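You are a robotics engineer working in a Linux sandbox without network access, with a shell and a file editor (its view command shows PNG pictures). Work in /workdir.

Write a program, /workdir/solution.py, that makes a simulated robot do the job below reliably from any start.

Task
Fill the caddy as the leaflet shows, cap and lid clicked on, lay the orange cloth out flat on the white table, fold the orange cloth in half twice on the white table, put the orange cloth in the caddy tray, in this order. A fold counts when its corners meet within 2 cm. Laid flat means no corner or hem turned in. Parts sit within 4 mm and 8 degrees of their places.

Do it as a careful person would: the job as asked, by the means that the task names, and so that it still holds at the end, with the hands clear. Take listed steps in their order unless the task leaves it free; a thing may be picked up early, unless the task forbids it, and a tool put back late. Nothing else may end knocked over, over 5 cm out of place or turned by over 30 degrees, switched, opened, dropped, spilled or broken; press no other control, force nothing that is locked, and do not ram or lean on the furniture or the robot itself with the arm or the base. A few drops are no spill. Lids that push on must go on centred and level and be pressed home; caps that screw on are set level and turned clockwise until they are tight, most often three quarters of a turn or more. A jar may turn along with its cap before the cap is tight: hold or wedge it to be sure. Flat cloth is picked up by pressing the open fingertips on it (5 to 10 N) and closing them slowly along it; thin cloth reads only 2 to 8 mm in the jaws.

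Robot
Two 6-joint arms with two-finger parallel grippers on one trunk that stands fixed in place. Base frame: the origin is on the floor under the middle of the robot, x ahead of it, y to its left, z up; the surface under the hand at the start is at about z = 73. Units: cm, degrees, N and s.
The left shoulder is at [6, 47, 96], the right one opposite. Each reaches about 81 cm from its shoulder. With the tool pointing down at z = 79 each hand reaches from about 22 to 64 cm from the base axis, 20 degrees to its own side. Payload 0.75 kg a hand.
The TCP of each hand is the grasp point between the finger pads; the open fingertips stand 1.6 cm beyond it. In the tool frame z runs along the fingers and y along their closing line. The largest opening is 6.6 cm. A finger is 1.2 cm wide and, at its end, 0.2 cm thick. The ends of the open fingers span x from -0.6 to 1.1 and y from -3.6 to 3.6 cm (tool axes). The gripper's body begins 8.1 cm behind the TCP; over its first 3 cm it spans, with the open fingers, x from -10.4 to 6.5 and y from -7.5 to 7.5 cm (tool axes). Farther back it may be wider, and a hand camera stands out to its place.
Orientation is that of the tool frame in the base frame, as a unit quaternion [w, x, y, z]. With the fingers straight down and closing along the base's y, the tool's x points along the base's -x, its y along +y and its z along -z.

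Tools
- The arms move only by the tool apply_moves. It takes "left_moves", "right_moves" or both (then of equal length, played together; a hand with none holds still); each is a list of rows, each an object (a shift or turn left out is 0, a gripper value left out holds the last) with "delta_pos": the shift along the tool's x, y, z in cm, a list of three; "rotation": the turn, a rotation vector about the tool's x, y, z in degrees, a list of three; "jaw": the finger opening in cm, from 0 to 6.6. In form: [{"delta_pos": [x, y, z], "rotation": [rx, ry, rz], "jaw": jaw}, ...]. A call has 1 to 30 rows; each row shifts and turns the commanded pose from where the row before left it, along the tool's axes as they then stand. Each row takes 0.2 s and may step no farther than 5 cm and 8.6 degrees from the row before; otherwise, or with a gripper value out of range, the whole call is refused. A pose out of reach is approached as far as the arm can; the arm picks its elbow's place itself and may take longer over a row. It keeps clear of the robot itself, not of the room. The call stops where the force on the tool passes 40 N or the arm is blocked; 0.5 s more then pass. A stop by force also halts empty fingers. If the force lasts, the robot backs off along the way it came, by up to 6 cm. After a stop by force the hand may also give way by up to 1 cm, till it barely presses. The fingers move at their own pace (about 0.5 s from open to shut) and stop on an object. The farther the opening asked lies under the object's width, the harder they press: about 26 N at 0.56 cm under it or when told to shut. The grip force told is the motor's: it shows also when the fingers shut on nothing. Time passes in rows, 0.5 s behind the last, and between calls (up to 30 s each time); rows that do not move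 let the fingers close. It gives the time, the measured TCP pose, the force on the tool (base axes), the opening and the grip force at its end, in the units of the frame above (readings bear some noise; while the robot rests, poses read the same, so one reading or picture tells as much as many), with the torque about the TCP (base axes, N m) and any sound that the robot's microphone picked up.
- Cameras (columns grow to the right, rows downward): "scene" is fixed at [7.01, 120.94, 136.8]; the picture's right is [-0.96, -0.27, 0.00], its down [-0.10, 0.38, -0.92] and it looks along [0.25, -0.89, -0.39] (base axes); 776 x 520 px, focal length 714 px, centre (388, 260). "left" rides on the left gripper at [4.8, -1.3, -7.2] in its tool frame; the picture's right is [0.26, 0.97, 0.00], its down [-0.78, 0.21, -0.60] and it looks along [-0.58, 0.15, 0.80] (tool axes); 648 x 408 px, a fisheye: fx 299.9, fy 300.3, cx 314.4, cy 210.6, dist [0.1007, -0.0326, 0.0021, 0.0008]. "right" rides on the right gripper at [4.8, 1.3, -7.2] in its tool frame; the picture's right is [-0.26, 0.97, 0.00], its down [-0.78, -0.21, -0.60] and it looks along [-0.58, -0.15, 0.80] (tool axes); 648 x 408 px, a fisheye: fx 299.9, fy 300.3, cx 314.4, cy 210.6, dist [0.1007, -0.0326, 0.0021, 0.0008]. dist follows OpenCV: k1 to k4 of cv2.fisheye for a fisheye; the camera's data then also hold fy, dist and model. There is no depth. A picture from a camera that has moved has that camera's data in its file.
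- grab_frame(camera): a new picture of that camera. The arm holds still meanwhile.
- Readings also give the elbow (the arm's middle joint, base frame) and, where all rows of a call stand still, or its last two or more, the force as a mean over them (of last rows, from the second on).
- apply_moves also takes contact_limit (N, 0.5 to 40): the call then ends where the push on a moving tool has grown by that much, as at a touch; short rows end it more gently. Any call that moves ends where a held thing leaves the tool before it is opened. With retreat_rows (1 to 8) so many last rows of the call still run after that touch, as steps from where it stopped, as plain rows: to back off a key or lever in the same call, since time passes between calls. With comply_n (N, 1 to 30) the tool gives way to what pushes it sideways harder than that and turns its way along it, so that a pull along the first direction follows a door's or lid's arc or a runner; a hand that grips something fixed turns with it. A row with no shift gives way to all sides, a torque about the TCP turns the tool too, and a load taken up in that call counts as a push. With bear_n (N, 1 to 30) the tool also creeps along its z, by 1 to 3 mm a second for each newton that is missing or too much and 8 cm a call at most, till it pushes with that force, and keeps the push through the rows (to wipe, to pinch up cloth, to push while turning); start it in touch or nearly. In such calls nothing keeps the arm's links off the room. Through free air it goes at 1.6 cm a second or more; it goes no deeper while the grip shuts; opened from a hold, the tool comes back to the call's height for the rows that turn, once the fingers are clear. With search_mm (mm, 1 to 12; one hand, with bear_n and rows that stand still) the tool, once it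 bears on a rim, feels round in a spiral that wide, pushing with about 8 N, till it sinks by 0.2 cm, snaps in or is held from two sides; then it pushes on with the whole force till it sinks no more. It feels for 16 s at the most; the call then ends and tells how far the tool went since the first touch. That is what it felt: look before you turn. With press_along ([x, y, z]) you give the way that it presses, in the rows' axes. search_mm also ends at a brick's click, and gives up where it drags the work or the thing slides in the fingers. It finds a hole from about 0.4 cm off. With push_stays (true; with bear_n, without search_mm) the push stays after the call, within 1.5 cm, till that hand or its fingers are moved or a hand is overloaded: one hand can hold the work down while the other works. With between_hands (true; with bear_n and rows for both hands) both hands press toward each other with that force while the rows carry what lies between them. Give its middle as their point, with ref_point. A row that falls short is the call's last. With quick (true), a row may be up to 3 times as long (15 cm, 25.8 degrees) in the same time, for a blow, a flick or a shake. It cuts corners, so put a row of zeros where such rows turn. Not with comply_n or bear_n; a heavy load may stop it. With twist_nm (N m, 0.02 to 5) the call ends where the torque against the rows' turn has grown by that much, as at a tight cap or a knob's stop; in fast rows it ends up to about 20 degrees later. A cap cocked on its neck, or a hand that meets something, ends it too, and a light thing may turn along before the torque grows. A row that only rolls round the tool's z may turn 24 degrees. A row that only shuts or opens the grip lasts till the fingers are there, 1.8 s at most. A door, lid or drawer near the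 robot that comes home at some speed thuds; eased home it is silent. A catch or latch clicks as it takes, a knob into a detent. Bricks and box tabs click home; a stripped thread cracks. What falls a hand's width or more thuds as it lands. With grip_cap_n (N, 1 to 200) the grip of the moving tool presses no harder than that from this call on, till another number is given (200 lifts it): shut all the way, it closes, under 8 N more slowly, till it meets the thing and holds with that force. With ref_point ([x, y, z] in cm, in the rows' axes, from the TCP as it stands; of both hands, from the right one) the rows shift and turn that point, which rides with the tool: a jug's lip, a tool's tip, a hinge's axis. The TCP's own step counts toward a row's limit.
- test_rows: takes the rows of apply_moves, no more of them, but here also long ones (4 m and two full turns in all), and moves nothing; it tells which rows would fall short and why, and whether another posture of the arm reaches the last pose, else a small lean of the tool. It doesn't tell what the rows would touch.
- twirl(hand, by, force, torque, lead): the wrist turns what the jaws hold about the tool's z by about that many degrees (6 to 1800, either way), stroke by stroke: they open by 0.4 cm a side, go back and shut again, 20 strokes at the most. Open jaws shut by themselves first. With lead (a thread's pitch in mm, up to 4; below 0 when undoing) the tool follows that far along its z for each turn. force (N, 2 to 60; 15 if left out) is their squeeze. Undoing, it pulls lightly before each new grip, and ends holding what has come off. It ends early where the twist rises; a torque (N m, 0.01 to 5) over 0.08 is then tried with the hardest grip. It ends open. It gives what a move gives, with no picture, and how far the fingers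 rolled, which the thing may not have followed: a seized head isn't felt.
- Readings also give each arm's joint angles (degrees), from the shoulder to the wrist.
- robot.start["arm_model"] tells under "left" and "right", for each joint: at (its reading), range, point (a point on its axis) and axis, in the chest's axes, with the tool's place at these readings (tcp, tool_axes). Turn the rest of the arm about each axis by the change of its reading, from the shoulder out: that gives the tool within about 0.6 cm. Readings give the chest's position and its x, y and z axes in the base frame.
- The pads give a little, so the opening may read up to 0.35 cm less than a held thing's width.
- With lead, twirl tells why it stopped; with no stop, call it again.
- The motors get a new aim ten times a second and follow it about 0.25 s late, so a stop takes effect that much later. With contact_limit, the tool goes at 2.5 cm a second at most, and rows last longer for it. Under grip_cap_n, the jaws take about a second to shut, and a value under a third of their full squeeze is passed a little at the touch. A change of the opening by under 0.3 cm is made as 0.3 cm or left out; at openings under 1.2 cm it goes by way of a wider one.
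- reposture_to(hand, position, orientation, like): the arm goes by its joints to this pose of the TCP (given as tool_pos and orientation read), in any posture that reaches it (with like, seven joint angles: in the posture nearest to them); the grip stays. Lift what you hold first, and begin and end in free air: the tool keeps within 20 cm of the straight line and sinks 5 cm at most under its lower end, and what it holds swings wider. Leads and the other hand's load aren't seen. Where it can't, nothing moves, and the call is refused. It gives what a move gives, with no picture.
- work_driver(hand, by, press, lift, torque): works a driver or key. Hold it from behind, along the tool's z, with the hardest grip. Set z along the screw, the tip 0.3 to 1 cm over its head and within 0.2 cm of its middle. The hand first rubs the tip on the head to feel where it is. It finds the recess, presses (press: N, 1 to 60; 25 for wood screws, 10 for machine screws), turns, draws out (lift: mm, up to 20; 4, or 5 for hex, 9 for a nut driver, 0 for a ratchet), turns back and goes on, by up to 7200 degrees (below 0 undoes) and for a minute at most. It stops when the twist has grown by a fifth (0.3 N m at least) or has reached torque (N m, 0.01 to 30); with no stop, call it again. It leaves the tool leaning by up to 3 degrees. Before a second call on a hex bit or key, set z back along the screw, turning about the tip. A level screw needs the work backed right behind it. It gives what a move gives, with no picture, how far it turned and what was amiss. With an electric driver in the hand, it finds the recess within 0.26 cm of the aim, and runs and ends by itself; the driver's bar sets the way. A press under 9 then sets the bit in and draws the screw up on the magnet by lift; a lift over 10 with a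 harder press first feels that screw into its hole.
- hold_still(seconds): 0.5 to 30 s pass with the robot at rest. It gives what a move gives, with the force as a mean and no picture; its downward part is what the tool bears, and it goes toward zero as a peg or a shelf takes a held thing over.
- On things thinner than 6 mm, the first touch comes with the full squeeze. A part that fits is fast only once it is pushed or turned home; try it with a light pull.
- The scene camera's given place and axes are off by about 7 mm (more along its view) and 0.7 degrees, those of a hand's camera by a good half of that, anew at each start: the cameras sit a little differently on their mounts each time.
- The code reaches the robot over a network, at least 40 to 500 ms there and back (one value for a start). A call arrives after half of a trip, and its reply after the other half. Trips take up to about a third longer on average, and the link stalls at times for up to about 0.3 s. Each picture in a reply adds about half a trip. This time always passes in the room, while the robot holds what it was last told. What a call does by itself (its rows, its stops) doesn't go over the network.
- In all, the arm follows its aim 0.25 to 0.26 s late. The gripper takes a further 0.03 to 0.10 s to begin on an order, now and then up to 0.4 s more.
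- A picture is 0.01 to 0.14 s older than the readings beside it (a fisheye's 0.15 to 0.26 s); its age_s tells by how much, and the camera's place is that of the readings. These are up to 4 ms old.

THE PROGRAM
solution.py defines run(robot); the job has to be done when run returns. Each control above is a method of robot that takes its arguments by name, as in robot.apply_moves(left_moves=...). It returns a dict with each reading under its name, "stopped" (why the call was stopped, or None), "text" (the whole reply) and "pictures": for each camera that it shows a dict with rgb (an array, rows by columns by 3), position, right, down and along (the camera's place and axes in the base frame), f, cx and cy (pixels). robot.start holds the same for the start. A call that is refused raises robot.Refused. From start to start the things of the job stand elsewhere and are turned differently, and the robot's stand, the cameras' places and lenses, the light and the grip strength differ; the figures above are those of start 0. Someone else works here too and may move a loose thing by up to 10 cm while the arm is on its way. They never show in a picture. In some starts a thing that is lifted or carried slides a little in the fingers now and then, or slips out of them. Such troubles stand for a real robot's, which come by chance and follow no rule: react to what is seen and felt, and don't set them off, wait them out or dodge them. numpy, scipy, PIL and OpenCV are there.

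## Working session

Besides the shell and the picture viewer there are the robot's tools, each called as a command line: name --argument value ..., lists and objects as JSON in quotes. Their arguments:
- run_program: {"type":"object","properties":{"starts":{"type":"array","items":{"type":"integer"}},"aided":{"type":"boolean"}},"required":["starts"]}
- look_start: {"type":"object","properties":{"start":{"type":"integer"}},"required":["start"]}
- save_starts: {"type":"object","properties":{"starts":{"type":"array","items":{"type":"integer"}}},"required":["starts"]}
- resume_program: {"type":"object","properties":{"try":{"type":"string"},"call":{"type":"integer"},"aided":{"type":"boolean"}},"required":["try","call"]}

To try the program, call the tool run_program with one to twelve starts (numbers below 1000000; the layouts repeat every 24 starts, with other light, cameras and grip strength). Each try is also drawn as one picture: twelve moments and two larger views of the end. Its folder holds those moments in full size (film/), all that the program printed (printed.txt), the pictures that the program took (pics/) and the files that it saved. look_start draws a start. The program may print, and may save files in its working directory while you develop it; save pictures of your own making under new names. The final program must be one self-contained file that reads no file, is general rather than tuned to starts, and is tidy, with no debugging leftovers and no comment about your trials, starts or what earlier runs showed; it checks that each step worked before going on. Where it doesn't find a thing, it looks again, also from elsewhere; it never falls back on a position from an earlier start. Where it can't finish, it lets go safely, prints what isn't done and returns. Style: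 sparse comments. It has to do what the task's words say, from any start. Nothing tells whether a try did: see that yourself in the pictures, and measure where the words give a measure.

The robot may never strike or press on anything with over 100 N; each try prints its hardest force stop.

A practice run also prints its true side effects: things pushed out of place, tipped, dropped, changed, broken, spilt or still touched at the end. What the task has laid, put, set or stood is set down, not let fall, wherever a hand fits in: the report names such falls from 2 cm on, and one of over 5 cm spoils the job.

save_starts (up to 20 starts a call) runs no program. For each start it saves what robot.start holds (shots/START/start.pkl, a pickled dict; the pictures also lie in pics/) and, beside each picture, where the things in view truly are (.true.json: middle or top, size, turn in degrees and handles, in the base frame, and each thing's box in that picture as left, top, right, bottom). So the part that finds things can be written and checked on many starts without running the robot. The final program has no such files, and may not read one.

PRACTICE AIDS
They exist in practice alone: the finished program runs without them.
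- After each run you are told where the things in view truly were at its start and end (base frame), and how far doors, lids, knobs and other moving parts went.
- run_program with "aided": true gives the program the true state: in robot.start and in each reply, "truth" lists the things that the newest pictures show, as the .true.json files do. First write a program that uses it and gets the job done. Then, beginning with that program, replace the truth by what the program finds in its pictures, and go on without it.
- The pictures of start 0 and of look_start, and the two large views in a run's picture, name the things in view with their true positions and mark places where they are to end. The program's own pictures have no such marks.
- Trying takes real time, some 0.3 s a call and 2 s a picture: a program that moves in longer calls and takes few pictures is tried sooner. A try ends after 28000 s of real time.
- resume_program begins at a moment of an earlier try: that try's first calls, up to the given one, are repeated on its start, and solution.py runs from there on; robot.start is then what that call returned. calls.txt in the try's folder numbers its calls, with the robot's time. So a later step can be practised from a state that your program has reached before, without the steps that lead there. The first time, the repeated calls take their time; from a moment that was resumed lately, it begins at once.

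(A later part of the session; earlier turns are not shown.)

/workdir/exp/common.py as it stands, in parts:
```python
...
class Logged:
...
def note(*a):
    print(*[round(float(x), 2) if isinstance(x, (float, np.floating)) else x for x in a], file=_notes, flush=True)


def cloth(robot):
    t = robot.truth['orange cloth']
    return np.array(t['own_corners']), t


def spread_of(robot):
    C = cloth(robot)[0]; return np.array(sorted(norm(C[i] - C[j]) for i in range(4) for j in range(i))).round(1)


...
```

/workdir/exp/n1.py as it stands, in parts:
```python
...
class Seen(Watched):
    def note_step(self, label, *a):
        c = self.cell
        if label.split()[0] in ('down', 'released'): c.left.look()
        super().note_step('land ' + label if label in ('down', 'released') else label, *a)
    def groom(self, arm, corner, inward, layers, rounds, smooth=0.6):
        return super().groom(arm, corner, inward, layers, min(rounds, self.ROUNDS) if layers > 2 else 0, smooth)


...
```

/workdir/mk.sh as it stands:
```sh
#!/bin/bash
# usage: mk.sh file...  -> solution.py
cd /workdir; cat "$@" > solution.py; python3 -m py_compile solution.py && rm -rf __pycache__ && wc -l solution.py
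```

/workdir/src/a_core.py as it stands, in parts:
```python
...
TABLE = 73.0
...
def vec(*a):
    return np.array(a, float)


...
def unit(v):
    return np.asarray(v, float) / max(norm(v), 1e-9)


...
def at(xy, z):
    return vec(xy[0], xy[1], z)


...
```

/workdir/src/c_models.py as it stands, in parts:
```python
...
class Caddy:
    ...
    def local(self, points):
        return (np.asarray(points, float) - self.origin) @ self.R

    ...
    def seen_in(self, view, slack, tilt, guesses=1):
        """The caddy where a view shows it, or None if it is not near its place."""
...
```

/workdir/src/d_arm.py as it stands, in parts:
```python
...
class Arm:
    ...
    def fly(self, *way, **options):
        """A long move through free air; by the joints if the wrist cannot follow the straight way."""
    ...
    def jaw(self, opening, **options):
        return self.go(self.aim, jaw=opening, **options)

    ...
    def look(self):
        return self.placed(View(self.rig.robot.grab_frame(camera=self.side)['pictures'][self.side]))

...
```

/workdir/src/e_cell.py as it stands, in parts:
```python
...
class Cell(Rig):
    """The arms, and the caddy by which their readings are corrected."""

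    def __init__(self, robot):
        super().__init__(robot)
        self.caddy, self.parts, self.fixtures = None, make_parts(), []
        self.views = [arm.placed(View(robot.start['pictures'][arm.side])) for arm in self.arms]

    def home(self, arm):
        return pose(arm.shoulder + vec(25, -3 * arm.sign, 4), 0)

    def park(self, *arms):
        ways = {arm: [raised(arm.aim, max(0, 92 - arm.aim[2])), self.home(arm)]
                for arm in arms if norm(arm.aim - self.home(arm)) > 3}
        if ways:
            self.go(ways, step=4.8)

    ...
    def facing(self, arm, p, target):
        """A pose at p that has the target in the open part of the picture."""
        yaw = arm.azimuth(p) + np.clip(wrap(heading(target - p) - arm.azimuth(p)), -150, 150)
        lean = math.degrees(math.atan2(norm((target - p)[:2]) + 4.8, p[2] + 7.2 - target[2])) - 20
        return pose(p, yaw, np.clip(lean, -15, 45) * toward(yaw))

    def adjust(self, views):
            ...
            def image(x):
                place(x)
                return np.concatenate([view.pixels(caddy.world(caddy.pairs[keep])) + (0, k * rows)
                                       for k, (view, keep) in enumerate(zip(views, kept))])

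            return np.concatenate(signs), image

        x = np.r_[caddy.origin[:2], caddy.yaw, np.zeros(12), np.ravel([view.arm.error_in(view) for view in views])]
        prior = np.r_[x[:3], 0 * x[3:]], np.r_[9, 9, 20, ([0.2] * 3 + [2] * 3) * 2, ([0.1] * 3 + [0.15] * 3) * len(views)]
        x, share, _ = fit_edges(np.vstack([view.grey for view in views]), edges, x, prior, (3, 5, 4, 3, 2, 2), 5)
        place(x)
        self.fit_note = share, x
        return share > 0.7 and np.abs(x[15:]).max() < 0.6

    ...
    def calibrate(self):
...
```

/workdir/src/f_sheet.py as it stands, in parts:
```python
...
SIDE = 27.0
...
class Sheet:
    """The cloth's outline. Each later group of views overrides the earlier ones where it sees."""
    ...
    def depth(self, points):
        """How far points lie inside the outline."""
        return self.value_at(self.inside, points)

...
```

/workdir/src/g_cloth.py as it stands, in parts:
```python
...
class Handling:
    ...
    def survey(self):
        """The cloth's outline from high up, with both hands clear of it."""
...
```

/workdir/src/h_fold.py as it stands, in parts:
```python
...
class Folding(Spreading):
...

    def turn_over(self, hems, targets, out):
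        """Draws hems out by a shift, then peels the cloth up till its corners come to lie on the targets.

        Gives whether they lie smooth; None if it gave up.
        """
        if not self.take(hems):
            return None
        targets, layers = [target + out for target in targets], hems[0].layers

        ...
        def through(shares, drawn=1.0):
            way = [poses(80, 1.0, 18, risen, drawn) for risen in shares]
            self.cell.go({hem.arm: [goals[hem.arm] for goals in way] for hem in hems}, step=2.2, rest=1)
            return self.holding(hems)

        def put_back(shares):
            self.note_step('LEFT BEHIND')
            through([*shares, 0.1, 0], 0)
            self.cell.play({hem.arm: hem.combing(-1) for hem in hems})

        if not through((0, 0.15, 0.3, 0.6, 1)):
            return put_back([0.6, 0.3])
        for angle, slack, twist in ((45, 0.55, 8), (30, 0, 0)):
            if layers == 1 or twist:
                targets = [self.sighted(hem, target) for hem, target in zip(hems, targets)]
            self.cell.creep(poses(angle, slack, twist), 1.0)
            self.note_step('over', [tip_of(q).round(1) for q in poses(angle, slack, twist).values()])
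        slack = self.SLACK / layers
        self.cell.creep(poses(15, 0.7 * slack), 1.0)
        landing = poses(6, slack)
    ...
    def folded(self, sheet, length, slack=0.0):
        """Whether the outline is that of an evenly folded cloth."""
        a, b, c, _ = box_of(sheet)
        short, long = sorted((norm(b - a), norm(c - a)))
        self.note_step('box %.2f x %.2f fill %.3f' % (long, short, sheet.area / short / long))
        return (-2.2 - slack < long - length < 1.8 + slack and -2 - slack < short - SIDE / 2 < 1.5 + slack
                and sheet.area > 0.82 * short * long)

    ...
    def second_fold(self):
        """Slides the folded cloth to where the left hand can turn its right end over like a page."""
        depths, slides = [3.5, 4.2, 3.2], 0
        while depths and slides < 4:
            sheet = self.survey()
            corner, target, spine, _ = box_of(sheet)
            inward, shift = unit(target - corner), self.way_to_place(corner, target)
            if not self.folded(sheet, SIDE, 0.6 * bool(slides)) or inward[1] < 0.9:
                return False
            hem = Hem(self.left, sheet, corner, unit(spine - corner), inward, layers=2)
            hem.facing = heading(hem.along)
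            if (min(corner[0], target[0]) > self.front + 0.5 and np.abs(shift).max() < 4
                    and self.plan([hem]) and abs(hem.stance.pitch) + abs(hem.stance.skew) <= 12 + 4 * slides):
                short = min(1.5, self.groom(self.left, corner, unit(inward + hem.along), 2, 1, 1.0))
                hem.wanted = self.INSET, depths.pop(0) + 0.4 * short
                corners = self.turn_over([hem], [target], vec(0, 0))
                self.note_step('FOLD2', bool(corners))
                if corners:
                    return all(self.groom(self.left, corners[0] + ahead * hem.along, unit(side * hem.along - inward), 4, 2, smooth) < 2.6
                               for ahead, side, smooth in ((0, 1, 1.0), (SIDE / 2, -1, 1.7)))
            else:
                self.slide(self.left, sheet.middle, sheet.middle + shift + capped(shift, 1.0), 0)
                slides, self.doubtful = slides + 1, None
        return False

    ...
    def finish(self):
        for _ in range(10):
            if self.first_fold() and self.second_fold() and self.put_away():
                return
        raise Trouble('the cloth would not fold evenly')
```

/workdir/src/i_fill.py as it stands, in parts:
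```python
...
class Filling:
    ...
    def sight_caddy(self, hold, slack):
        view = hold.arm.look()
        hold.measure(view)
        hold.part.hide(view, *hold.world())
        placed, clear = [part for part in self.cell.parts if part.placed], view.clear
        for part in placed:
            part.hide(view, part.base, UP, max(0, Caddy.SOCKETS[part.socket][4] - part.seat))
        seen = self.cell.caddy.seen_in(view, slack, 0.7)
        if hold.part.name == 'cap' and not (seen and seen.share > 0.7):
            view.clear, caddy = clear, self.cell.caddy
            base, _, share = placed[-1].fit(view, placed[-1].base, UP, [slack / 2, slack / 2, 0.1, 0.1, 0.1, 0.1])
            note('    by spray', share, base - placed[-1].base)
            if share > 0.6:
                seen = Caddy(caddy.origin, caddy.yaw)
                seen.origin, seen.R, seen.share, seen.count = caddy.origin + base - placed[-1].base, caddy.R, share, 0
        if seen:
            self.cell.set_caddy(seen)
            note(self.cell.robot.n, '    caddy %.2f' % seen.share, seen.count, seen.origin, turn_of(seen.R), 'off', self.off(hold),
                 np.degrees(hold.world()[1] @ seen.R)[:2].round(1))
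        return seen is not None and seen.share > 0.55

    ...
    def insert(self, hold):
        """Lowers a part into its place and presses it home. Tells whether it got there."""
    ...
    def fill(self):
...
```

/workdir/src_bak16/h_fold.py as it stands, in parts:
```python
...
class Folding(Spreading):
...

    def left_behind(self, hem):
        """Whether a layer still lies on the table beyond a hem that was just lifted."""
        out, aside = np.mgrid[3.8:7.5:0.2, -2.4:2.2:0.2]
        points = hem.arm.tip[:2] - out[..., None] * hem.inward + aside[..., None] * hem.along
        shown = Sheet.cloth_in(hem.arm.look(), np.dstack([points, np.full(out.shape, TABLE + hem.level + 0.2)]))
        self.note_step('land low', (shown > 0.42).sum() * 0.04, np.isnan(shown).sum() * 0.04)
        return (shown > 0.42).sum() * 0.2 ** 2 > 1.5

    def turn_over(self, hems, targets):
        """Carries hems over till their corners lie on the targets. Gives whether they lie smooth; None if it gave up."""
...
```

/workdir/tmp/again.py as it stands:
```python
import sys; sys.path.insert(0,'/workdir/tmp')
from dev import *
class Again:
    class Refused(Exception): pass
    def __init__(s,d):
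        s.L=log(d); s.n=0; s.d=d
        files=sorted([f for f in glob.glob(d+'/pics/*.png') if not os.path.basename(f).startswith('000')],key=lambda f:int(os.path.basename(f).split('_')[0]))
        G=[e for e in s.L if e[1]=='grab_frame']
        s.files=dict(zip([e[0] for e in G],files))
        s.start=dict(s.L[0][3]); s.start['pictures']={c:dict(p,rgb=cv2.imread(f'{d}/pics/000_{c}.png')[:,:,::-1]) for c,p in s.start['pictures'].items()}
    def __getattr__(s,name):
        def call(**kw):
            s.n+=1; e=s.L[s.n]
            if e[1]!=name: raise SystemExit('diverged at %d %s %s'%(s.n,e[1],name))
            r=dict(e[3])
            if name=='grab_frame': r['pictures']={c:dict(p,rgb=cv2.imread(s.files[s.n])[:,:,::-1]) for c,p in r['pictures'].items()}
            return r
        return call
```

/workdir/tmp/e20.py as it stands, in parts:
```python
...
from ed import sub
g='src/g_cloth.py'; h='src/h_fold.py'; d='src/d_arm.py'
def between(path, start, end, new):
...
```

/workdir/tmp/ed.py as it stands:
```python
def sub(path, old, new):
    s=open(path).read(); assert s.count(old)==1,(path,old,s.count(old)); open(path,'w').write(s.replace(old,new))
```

View /workdir/tmp/m.png

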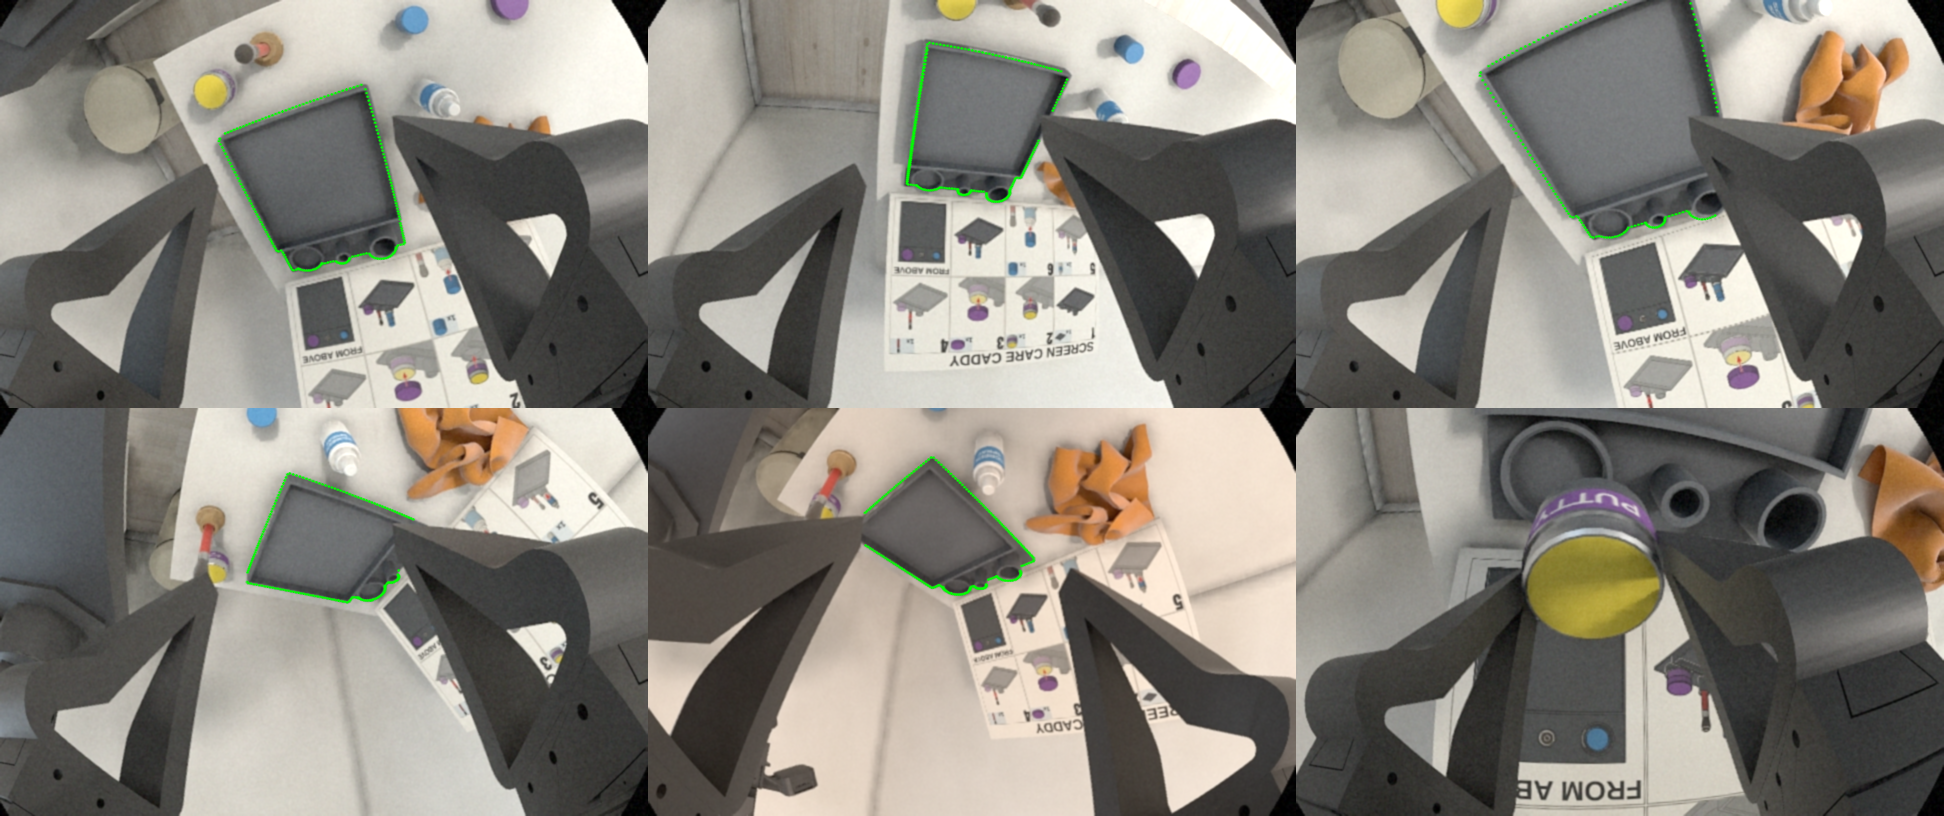

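```bash
cd /workdir && python3 - <<'E'
import sys; sys.path.insert(0,'tmp')
from ed import sub
sub('src/i_fill.py', """        seen = self.cell.caddy.seen_in(view, slack, 0.7)
        if hold.part.name""", """        seen = self.cell.caddy.seen_in(view, slack, 0.7)
        if slack > 1 and not (seen and seen.share > 0.7):
            wider = self.cell.caddy.seen_in(view, 3, 2, 8)
            seen = wider if wider and wider.share > 0.8 else seen
        if hold.part.name""")
sub('src/e_cell.py', """        prior = np.r_[x[:3], 0 * x[3:]], np.r_[9, 9, 20, ""","""        square = self.SQ and len(views) > 2 and abs(caddy.yaw) < 6
        prior = np.r_[x[:2], 0 if square else x[2], 0 * x[3:]], np.r_[9, 9, self.SQ if square else 20, """)
sub('src/e_cell.py', '''corrected."""

    def __init__''', '''corrected."""
    SQ = 0

    def __init__''')
E
cat > tmp/x3.py <<'E'
from again import *
for s in range(113,125):
  out=[]
  for sq in (0,0.5):
    Cell.SQ=sq
    rb=Again('runs/054_start%d'%s); c=Cell(rb)
    T=[t for t in rb.start['truth'] if t['name']=='caddy tray'][0]['top']
    try: c.calibrate()
    except BaseException as e: out.append(str(e)); continue
    x=c.fit_note[1]
    out.append('%.2f %s %s %.2f'%(c.fit_note[0],(x[:3]-(T[0],T[1],0)).round(1),x[9:15].round(1),np.abs(x[15:]).max()))
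  print(s,' | '.join(out),flush=True)
E
time python tmp/x3.py
```

```text
113 0.93 [ 0.4 -0.3  0.8] [ 0.2 -0.   0.3 -1.3 -1.4 -0.4] 0.18 | 0.93 [ 0.3 -0.4  0.5] [ 0.2 -0.   0.3 -1.3 -1.4 -0.7] 0.17
114 0.94 [ 0.2 -0.3  0.2] [-0.1 -0.2  0.1 -0.6  0.6 -0.7] 0.09 | 0.94 [ 0.1 -0.4  0.1] [-0.1 -0.2  0.1 -0.6  0.6 -0.8] 0.10
115 0.93 [ 0.5 -0.1  0.3] [-0.1 -0.3  0.2 -1.3  0.4  1.6] 0.38 | 0.92 [ 0.4 -0.1  0.1] [-0.1 -0.3  0.2 -1.3  0.4  1.3] 0.38
116 0.91 [ 0.3 -0.1  0.8] [ 0.2 -0.   0.5  0.3 -1.1 -2.3] 0.25 | 0.94 [ 0.4 -0.2  0.4] [ 0.1  0.   0.2  0.2 -1.2 -2.6] 0.14
117 0.96 [ 0.7 -0.3  0.2] [ 0.6 -0.1  0.4 -2.9 -3.2  2.9] 0.17 | 0.96 [ 0.7 -0.4  0.1] [ 0.5 -0.1  0.4 -2.9 -3.2  2.8] 0.18
118 0.79 [1.  1.  3.3] [ 0.  -0.3 -0.1  2.4  2.  -1.9] 0.23 | 0.81 [0.6 0.5 1.1] [-0.1 -0.4 -0.1  2.4  2.3 -4. ] 0.17
119 0.83 [1.  0.5 2.9] [-0.  -0.1  0.3  2.9  0.5 -0.9] 0.22 | 0.84 [0.7 0.1 1.3] [-0.2 -0.2  0.4  3.   0.6 -2.5] 0.25
120 0.89 [0.9 0.1 0.9] [ 0.4  0.3  0.7  2.7 -2.8 -4.1] 0.27 | 0.89 [0.9 0.  0.4] [ 0.4  0.3  0.7  2.7 -2.8 -4.5] 0.24
121 0.94 [ 0.1 -0.5 -0.8] [-0.3 -0.3  0.2  1.1  1.4 -0.4] 0.34 | 0.94 [ 0.2 -0.4 -0.4] [-0.3 -0.3  0.2  1.1  1.4 -0. ] 0.34
122 0.90 [ 0.1 -0.4  0. ] [-0.3 -0.5  0.1 -2.6  2.6  6.1] 0.32 | 0.90 [ 0.1 -0.4  0. ] [-0.3 -0.5  0.1 -2.6  2.6  6. ] 0.32
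123 0.92 [ 0.2 -0.4  0.6] [-0.2 -0.3  0.5  1.3  0.8  0.1] 0.22 | 0.92 [ 0.2 -0.4  0.3] [-0.2 -0.3  0.5  1.3  0.8 -0.2] 0.22
124 0.87 [0.1 0.2 0.1] [ 0.1 -0.2  0.2 -2.9  0.7  7.4] 0.17 | 0.88 [0.1 0.2 0. ] [ 0.1 -0.2  0.2 -2.9  0.7  7.4] 0.17
real	1m19.835s
user	1m36.523s
sys	0m1.885s
```

```bash
cd /workdir && python3 - <<'E'
import sys; sys.path.insert(0,'tmp')
from ed import sub
sub('src/e_cell.py', """        square = self.SQ and len(views) > 2 and abs(caddy.yaw) < 6
        prior = np.r_[x[:2], 0 if square else x[2], 0 * x[3:]], np.r_[9, 9, self.SQ if square else 20, ([0.2] * 3 + [2] * 3) * 2, ([0.1] * 3 + [0.15] * 3) * len(views)]
""","""        yaw, doubt = (0, 0.5) if len(views) > 2 and abs(caddy.yaw) < 6 else (caddy.yaw, 20)  # nearly square is taken as square
        prior = (np.r_[x[:2], yaw, 0 * x[3:]],
                 np.r_[9, 9, doubt, ([0.2] * 3 + [2] * 3) * 2, ([0.1] * 3 + [0.15] * 3) * len(views)])
""")
sub('src/e_cell.py', '''    SQ = 0\n''', '')
sub('src/h_fold.py', """        if not through((0, 0.15, 0.3, 0.6, 1)):
""", """        if not through((0, 0.15, 0.3, 0.6, 1)) or layers > 1 and self.left_behind(hems[0]):
""")
sub('src/h_fold.py', """    def turn_over(self, hems""", """    def left_behind(self, hem):
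        \"\"\"Whether the right hand's camera shows a layer still lying where the lifted corner was.\"\"\"
        sheet = Sheet([self.right.look()])
        ahead, aside = np.mgrid[2:6.1:0.5, 2:4.1:0.5]
        points = hem.corner + ahead[..., None] * hem.inward + aside[..., None] * hem.along
        self.note_step('land behind', (sheet.depth(points) > 0).mean() if sheet.found else -1)
        return sheet.found and (sheet.depth(points) > 0).mean() > 0.4

    def turn_over(self, hems""")
sub('src/h_fold.py', """                corners = self.turn_over([hem], [target], vec(0, 0))
                self.note_step('FOLD2', bool(corners))
                if corners:
                    return all(self.groom(self.left, corners[0] + ahead * hem.along, unit(side * hem.along - inward), 4, 2, smooth) < 2.6
                               for ahead, side, smooth in ((0, 1, 1.0), (SIDE / 2, -1, 1.7)))
""", """                self.right.fly(self.cell.facing(self.right, at(corner + (2, -27), TABLE + 27), at(corner + 6 * inward, TABLE)))
                corners = self.turn_over([hem], [target], vec(0, 0))
                self.note_step('FOLD2', bool(corners))
                if corners:
                    return self.folded(self.survey(), SIDE / 2, 1.0) and all(
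                        self.groom(self.left, corners[0] + ahead * hem.along, unit(side * hem.along - inward), 4, 1, smooth) < 2.6
                        for ahead, side, smooth in ((0, 1, 1.0), (SIDE / 2, -1, 1.7)))
""")
sub('src/h_fold.py', "-2 - slack < short - SIDE / 2 < 1.5 + slack", "-0.6 - slack < short - SIDE / 2 < 1.5 + slack")
E
cat tmp/mock.py | head -60; python tmp/mock.py 0 2>&1 | tail -30
```

```text
from dev import *
import time
class Mock:
    class Refused(Exception): pass
    def __init__(s):
        s.start=pickle.load(open('shots/3/start.pkl','rb')); s.r={k:v for k,v in s.start.items() if k.startswith(('left_','right_'))}; s.n=0; s.worst={}; s.label=''; s.rows=0
    def apply_moves(s,**kw):
        tr={}
        for side in ('left','right'):
            p=vec(*s.r[side+'_tool_pos']); w,x,y,z=s.r[side+'_orientation']; R=Rotation.from_quat([x,y,z,w]).as_matrix(); arm=getattr(s.cell,side)
            for row in kw.get(side+'_moves',[]):
                assert norm(row.get('delta_pos',[0]))<=5 and norm(row.get('rotation',[0]))<=8.6
                p=p+R@np.array(row.get('delta_pos',[0,0,0.])); R=R@turn(row.get('rotation',[0,0,0.]))
                tr.setdefault(side,[]).append(arm.as_pose(p,R))
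                if 'jaw' in row: assert 0<=row['jaw']<=6.6; s.r[side+'_finger_gap']=max(0.18,row['jaw'])
                if 'bear_n' not in kw:
                    q=arm.as_pose(p,R); o=s.worst.setdefault(s.label,[9,9,0,9]); o[0]=min(o[0],arm.spare(q)); o[1]=min(o[1],clearance(q,s.r[side+'_finger_gap'],s.balls)); o[2]=max(o[2],norm(q[4:]))
                    if clearance(q,s.r[side+'_finger_gap'],s.balls)<-1: print('      NEAR',s.label,s.n,side,q.round(),sys._getframe(2).f_code.co_name,sys._getframe(3).f_code.co_name)
                    if arm.spare(q)<-0.3: print('      REACH',s.label,s.n,side,q.round(),round(arm.spare(q),1))
            if 'bear_n' in kw and side+'_moves' in kw: p[2]+=73-tip_of(arm.as_pose(p,R))[2]; arm.command=(p,R)
            s.r[side+'_tool_pos']=p.tolist(); s.r[side+'_orientation']=np.roll(Rotation.from_matrix(R).as_quat(),1).tolist()
        o=s.worst.setdefault(s.label,[9,9,0,9]); k=max(map(len,tr.values()))
        for a,b in zip(*[tr.get(a.side,[a.now]*k) for a in s.cell.arms]): 
            m=clearance(a,1,hand_balls(b)); o[3]=min(o[3],m)
            if m<0 and len(sys.argv)>2: print('      HIT',s.label,s.n,a.round(),b.round(),round(m,1))
        s.n+=1; s.rows+=max(len(kw.get(k,[])) for k in ('left_moves','right_moves')); return dict(s.r,text='',stopped=None)
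POLY=[None]
def fake(view,points):
    m=np.zeros(points.shape[:2],np.uint8); cv2.fillPoly(m,[np.int32((POLY[0]-Sheet.LOW)[:,::-1]/Sheet.CELL*16)],1,8,4); return np.float32(m)
Sheet.cloth_in=staticmethod(fake); Arm.look=lambda s:None; Arm.SAG=np.zeros(6); Arm.PLAY=np.zeros(6); Cell.find_caddy=lambda *a:None; _d=Sheet.depth; Sheet.depth=lambda s,p:-5 if sys._getframe(2).f_code.co_name=='turn_over' and np.ndim(p)==1 else _d(s,p)
CR=[0]
def creased(s,c,i): CR[0]+=1; return 2.5*(CR[0]%2)
Sheet.creased=creased
def rect(x0,x1,y0,y1): return np.array([(x0,y0),(x1,y0),(x1,y1),(x0,y1)],float)
def setup(tx,ty):
    rb=Mock(); c=Cell(rb); rb.cell=c; c.caddy=Caddy((tx,ty),0)
    for p in c.parts: p.placed=True
    c.set_caddy(c.caddy); front=tx-20.5; back=front+37; left=min(45,ty+68)
    c.fixtures += [(back + 1 + z / 2, y, TABLE + z, 1) for y in np.arange(ty-10, 40, 2) for z in range(0, 27, 2)]
    c.fixtures += [(x, left + 2 + z / 2, TABLE + z, 2) for x in np.arange(front + 12, back, 2) for z in range(0, 8, 2)]+[(tx-15,ty+4,74,2.2)]
    rb.balls=c.obstacles(); w=Folding(c); w.front,w.right_end,w.left_end=front,ty+9.5,left; c.park(*c.arms)
    return rb,c,w
def d(g): return '%s%s y%d s%d p%d'%(type(g).__name__[0],g.arm.side[0],g.stance.q[3],g.stance.skew,g.stance.pitch)
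if __name__=='__main__':
  for tx,ty in ((45.3,-20),(45.3,-40),(50.3,-30)):
    rb,c,w=setup(tx,ty); f=w.front; y=w.centre_for(27); t0=time.time(); print('tray',tx,ty,'y',y)
    G=[]; Handling.note_grasp=lambda s,g,a:G.append(d(g))
    yy=w.centre_for(38)
    for name,poly in (('tri',np.array([(f+24,yy+18.5),(f+24,yy-18.5),(f+5,yy)])),('square',rect(f+2.5,f+29.5,y-13.5,y+13.5)),('side tuck',rect(f+2.5,f+29.5,y-9,y+13.5)),('side tuck r',rect(f+2.5,f+29.5,y-13.5,y+9)))[:int(sys.argv[1])]:
        POLY[0]=poly; rb.label='survey'; S=w.survey(); w.doubtful=f+27; rb.label=name
        g=next((p for p in w.pairs(S,0) if w.plan(p)),None)
        if g is None: print('  ',name,'NO PLAN'); continue
        w.take(g); real=w.holding
        span=norm(g[0].corner-g[1].corner)-3.4; w.holding=lambda gs:norm(c.left.tip-c.right.tip)<span+0.3 or sys._getframe(1).f_code.co_name!='spread' or sys._getframe(1).f_lineno>L0
        import inspect; src,l0=inspect.getsourcelines(Spreading.spread); L0=l0+5
        w.spread(g); w.holding=real; print('  ',name,G,[x.corner.round() for x in g],round(g[0].spin)); G.clear()
    n=f+1.6; Folding.note_step=lambda s,l,*a: print("      ",l,*a) if l=="no wipe" else None; pass
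    POLY[0]=rect(n,n+27,y-13.5,y+13.5); rb.label='survey'; S=w.survey(); rb.label='fold1'; w.tidied=lambda s:s; print('   flat',w.is_flat(S),w.first_fold(),G); G.clear()
    POLY[0]=rect(n,n+13.2,y-13.5,y+13.5); rb.label='slide'
    sl=w.slide; LB=[0]
tray 45.3 -40 y 1.0
   flat True True ['Hl y-89 s0 p4', 'Hr y90 s0 p20']
    slide [35.37  9.46] 0 0
      NEAR fold2 96 left [ 35.  20.  78.   0.   0. -48.] go creep
      NEAR fold2 96 left [ 35.  20.  77.   0.   0. -48.] go creep
      NEAR fold2 97 left [ 35.  20.  77.   0.   0. -48.] go turn_over
      NEAR fold2 97 left [ 35.  20.  76.   0.   0. -48.] go turn_over
      NEAR fold2 97 left [ 35.  20.  76.   0.   0. -48.] go turn_over
      NEAR fold2 98 left [ 35.  20.  75.   0.   0. -48.] go turn_over
      NEAR fold2 99 left [ 35.  19.  77.   1.   0. -48.] turn_over second_fold
      NEAR fold2 99 left [ 35.  19.  77.   1.   0. -48.] turn_over second_fold
      NEAR fold2 99 left [ 35.  19.  77.   1.   0. -48.] turn_over second_fold
      NEAR fold2 99 left [ 35.  19.  77.   1.   0. -48.] turn_over second_fold
      NEAR fold2 99 left [ 35.  19.  77.   1.   0. -48.] turn_over second_fold
      NEAR fold2 99 left [ 35.  20.  77.   1.   0. -48.] turn_over second_fold
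      NEAR fold2 99 left [ 35.  21.  77.   1.   0. -48.] turn_over second_fold
      NEAR fold2 99 left [ 35.  22.  77.   1.   0. -48.] turn_over second_fold
      NEAR fold2 99 left [ 35.  23.  77.   1.   0. -48.] turn_over second_fold
      NEAR fold2 99 left [ 35.  24.  78.   1.   0. -48.] turn_over second_fold
    False ['Hl y0 s0 p0', 'Hl y0 s0 p0']
    slide [35.  2.] 0 0
    True ['Hr y0 s0 p0']
    {'': [6.1, 9.0, 1.2, 9.0], 'survey': [0.8, 9.0, 17.9, 9.0], 'fold1': [0.8, 1.1, 21.5, 1.3], 'slide': [4.0, 4.6, 12.5, 9.0], 'fold2': [1.2, -2.0, 48.3, 9.0], 'stow': [0.3, 2.4, 28.7, 9.0]} 998 4
tray 50.3 -30 y 1.0
   flat True True ['Hl y-89 s0 p28', 'Hr y80 s-10 p24']
    slide [39.  11.5] 0 0
    False ['Hl y0 s0 p0', 'Hl y0 s0 p0']
    slide [39.3  2. ] 0 0
    True ['Hr y0 s0 p0']
    {'': [6.1, 9.0, 1.2, 9.0], 'survey': [2.2, 9.0, 7.0, 9.0], 'fold1': [0.9, 2.6, 29.1, 1.3], 'slide': [1.4, 9.0, 12.6, 9.0], 'fold2': [0.3, 0.8, 48.2, 9.0], 'stow': [-0.1, 2.3, 28.7, 9.0]} 997 4
```

```bash
cd /workdir && cat > exp/g1.py <<'E'


class Gated(Watched):
    def stow(self, hem, length):
        if spread_of(self.cell.robot).max() > 2.5 and time.time() - self.cell.robot.t0 < self.CAP:
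            note('GATED', spread_of(self.cell.robot)); raise Again()
        return super().stow(hem, length)
    def put_away(self):
        try: return super().put_away()
        except Again: return False


class Again(Exception): pass


def run(robot):
    robot = Logged(robot)
    import traceback
    try:
        c = Cell(robot)
        c.calibrate()
        sh, x = c.fit_note
        note('caddy', c.caddy.origin[:2], c.caddy.yaw, sh, x[3:15].round(1), np.abs(x[15:]).max())
        try:
            Filling(c).fill(); note(robot.n, 'FILLED', round(time.time() - robot.t0))
        except Exception:
            note(traceback.format_exc()); c.right.jaw(6.6); c.park(*c.arms)
        w = Gated(c); w.CAP = 3400; w.PICS = ('down', 'released')
        w.finish()
        note('END', c.caddy.local(cloth(robot)[0]).ravel(), spread_of(robot), round(time.time() - robot.t0))
    except Exception:
        note(traceback.format_exc()[-700:])
E
cp -r src src_bak19; ./mk.sh src/[a-i]_*.py exp/common.py exp/clothlog.py exp/g1.py
```

```text
2383 solution.py
```

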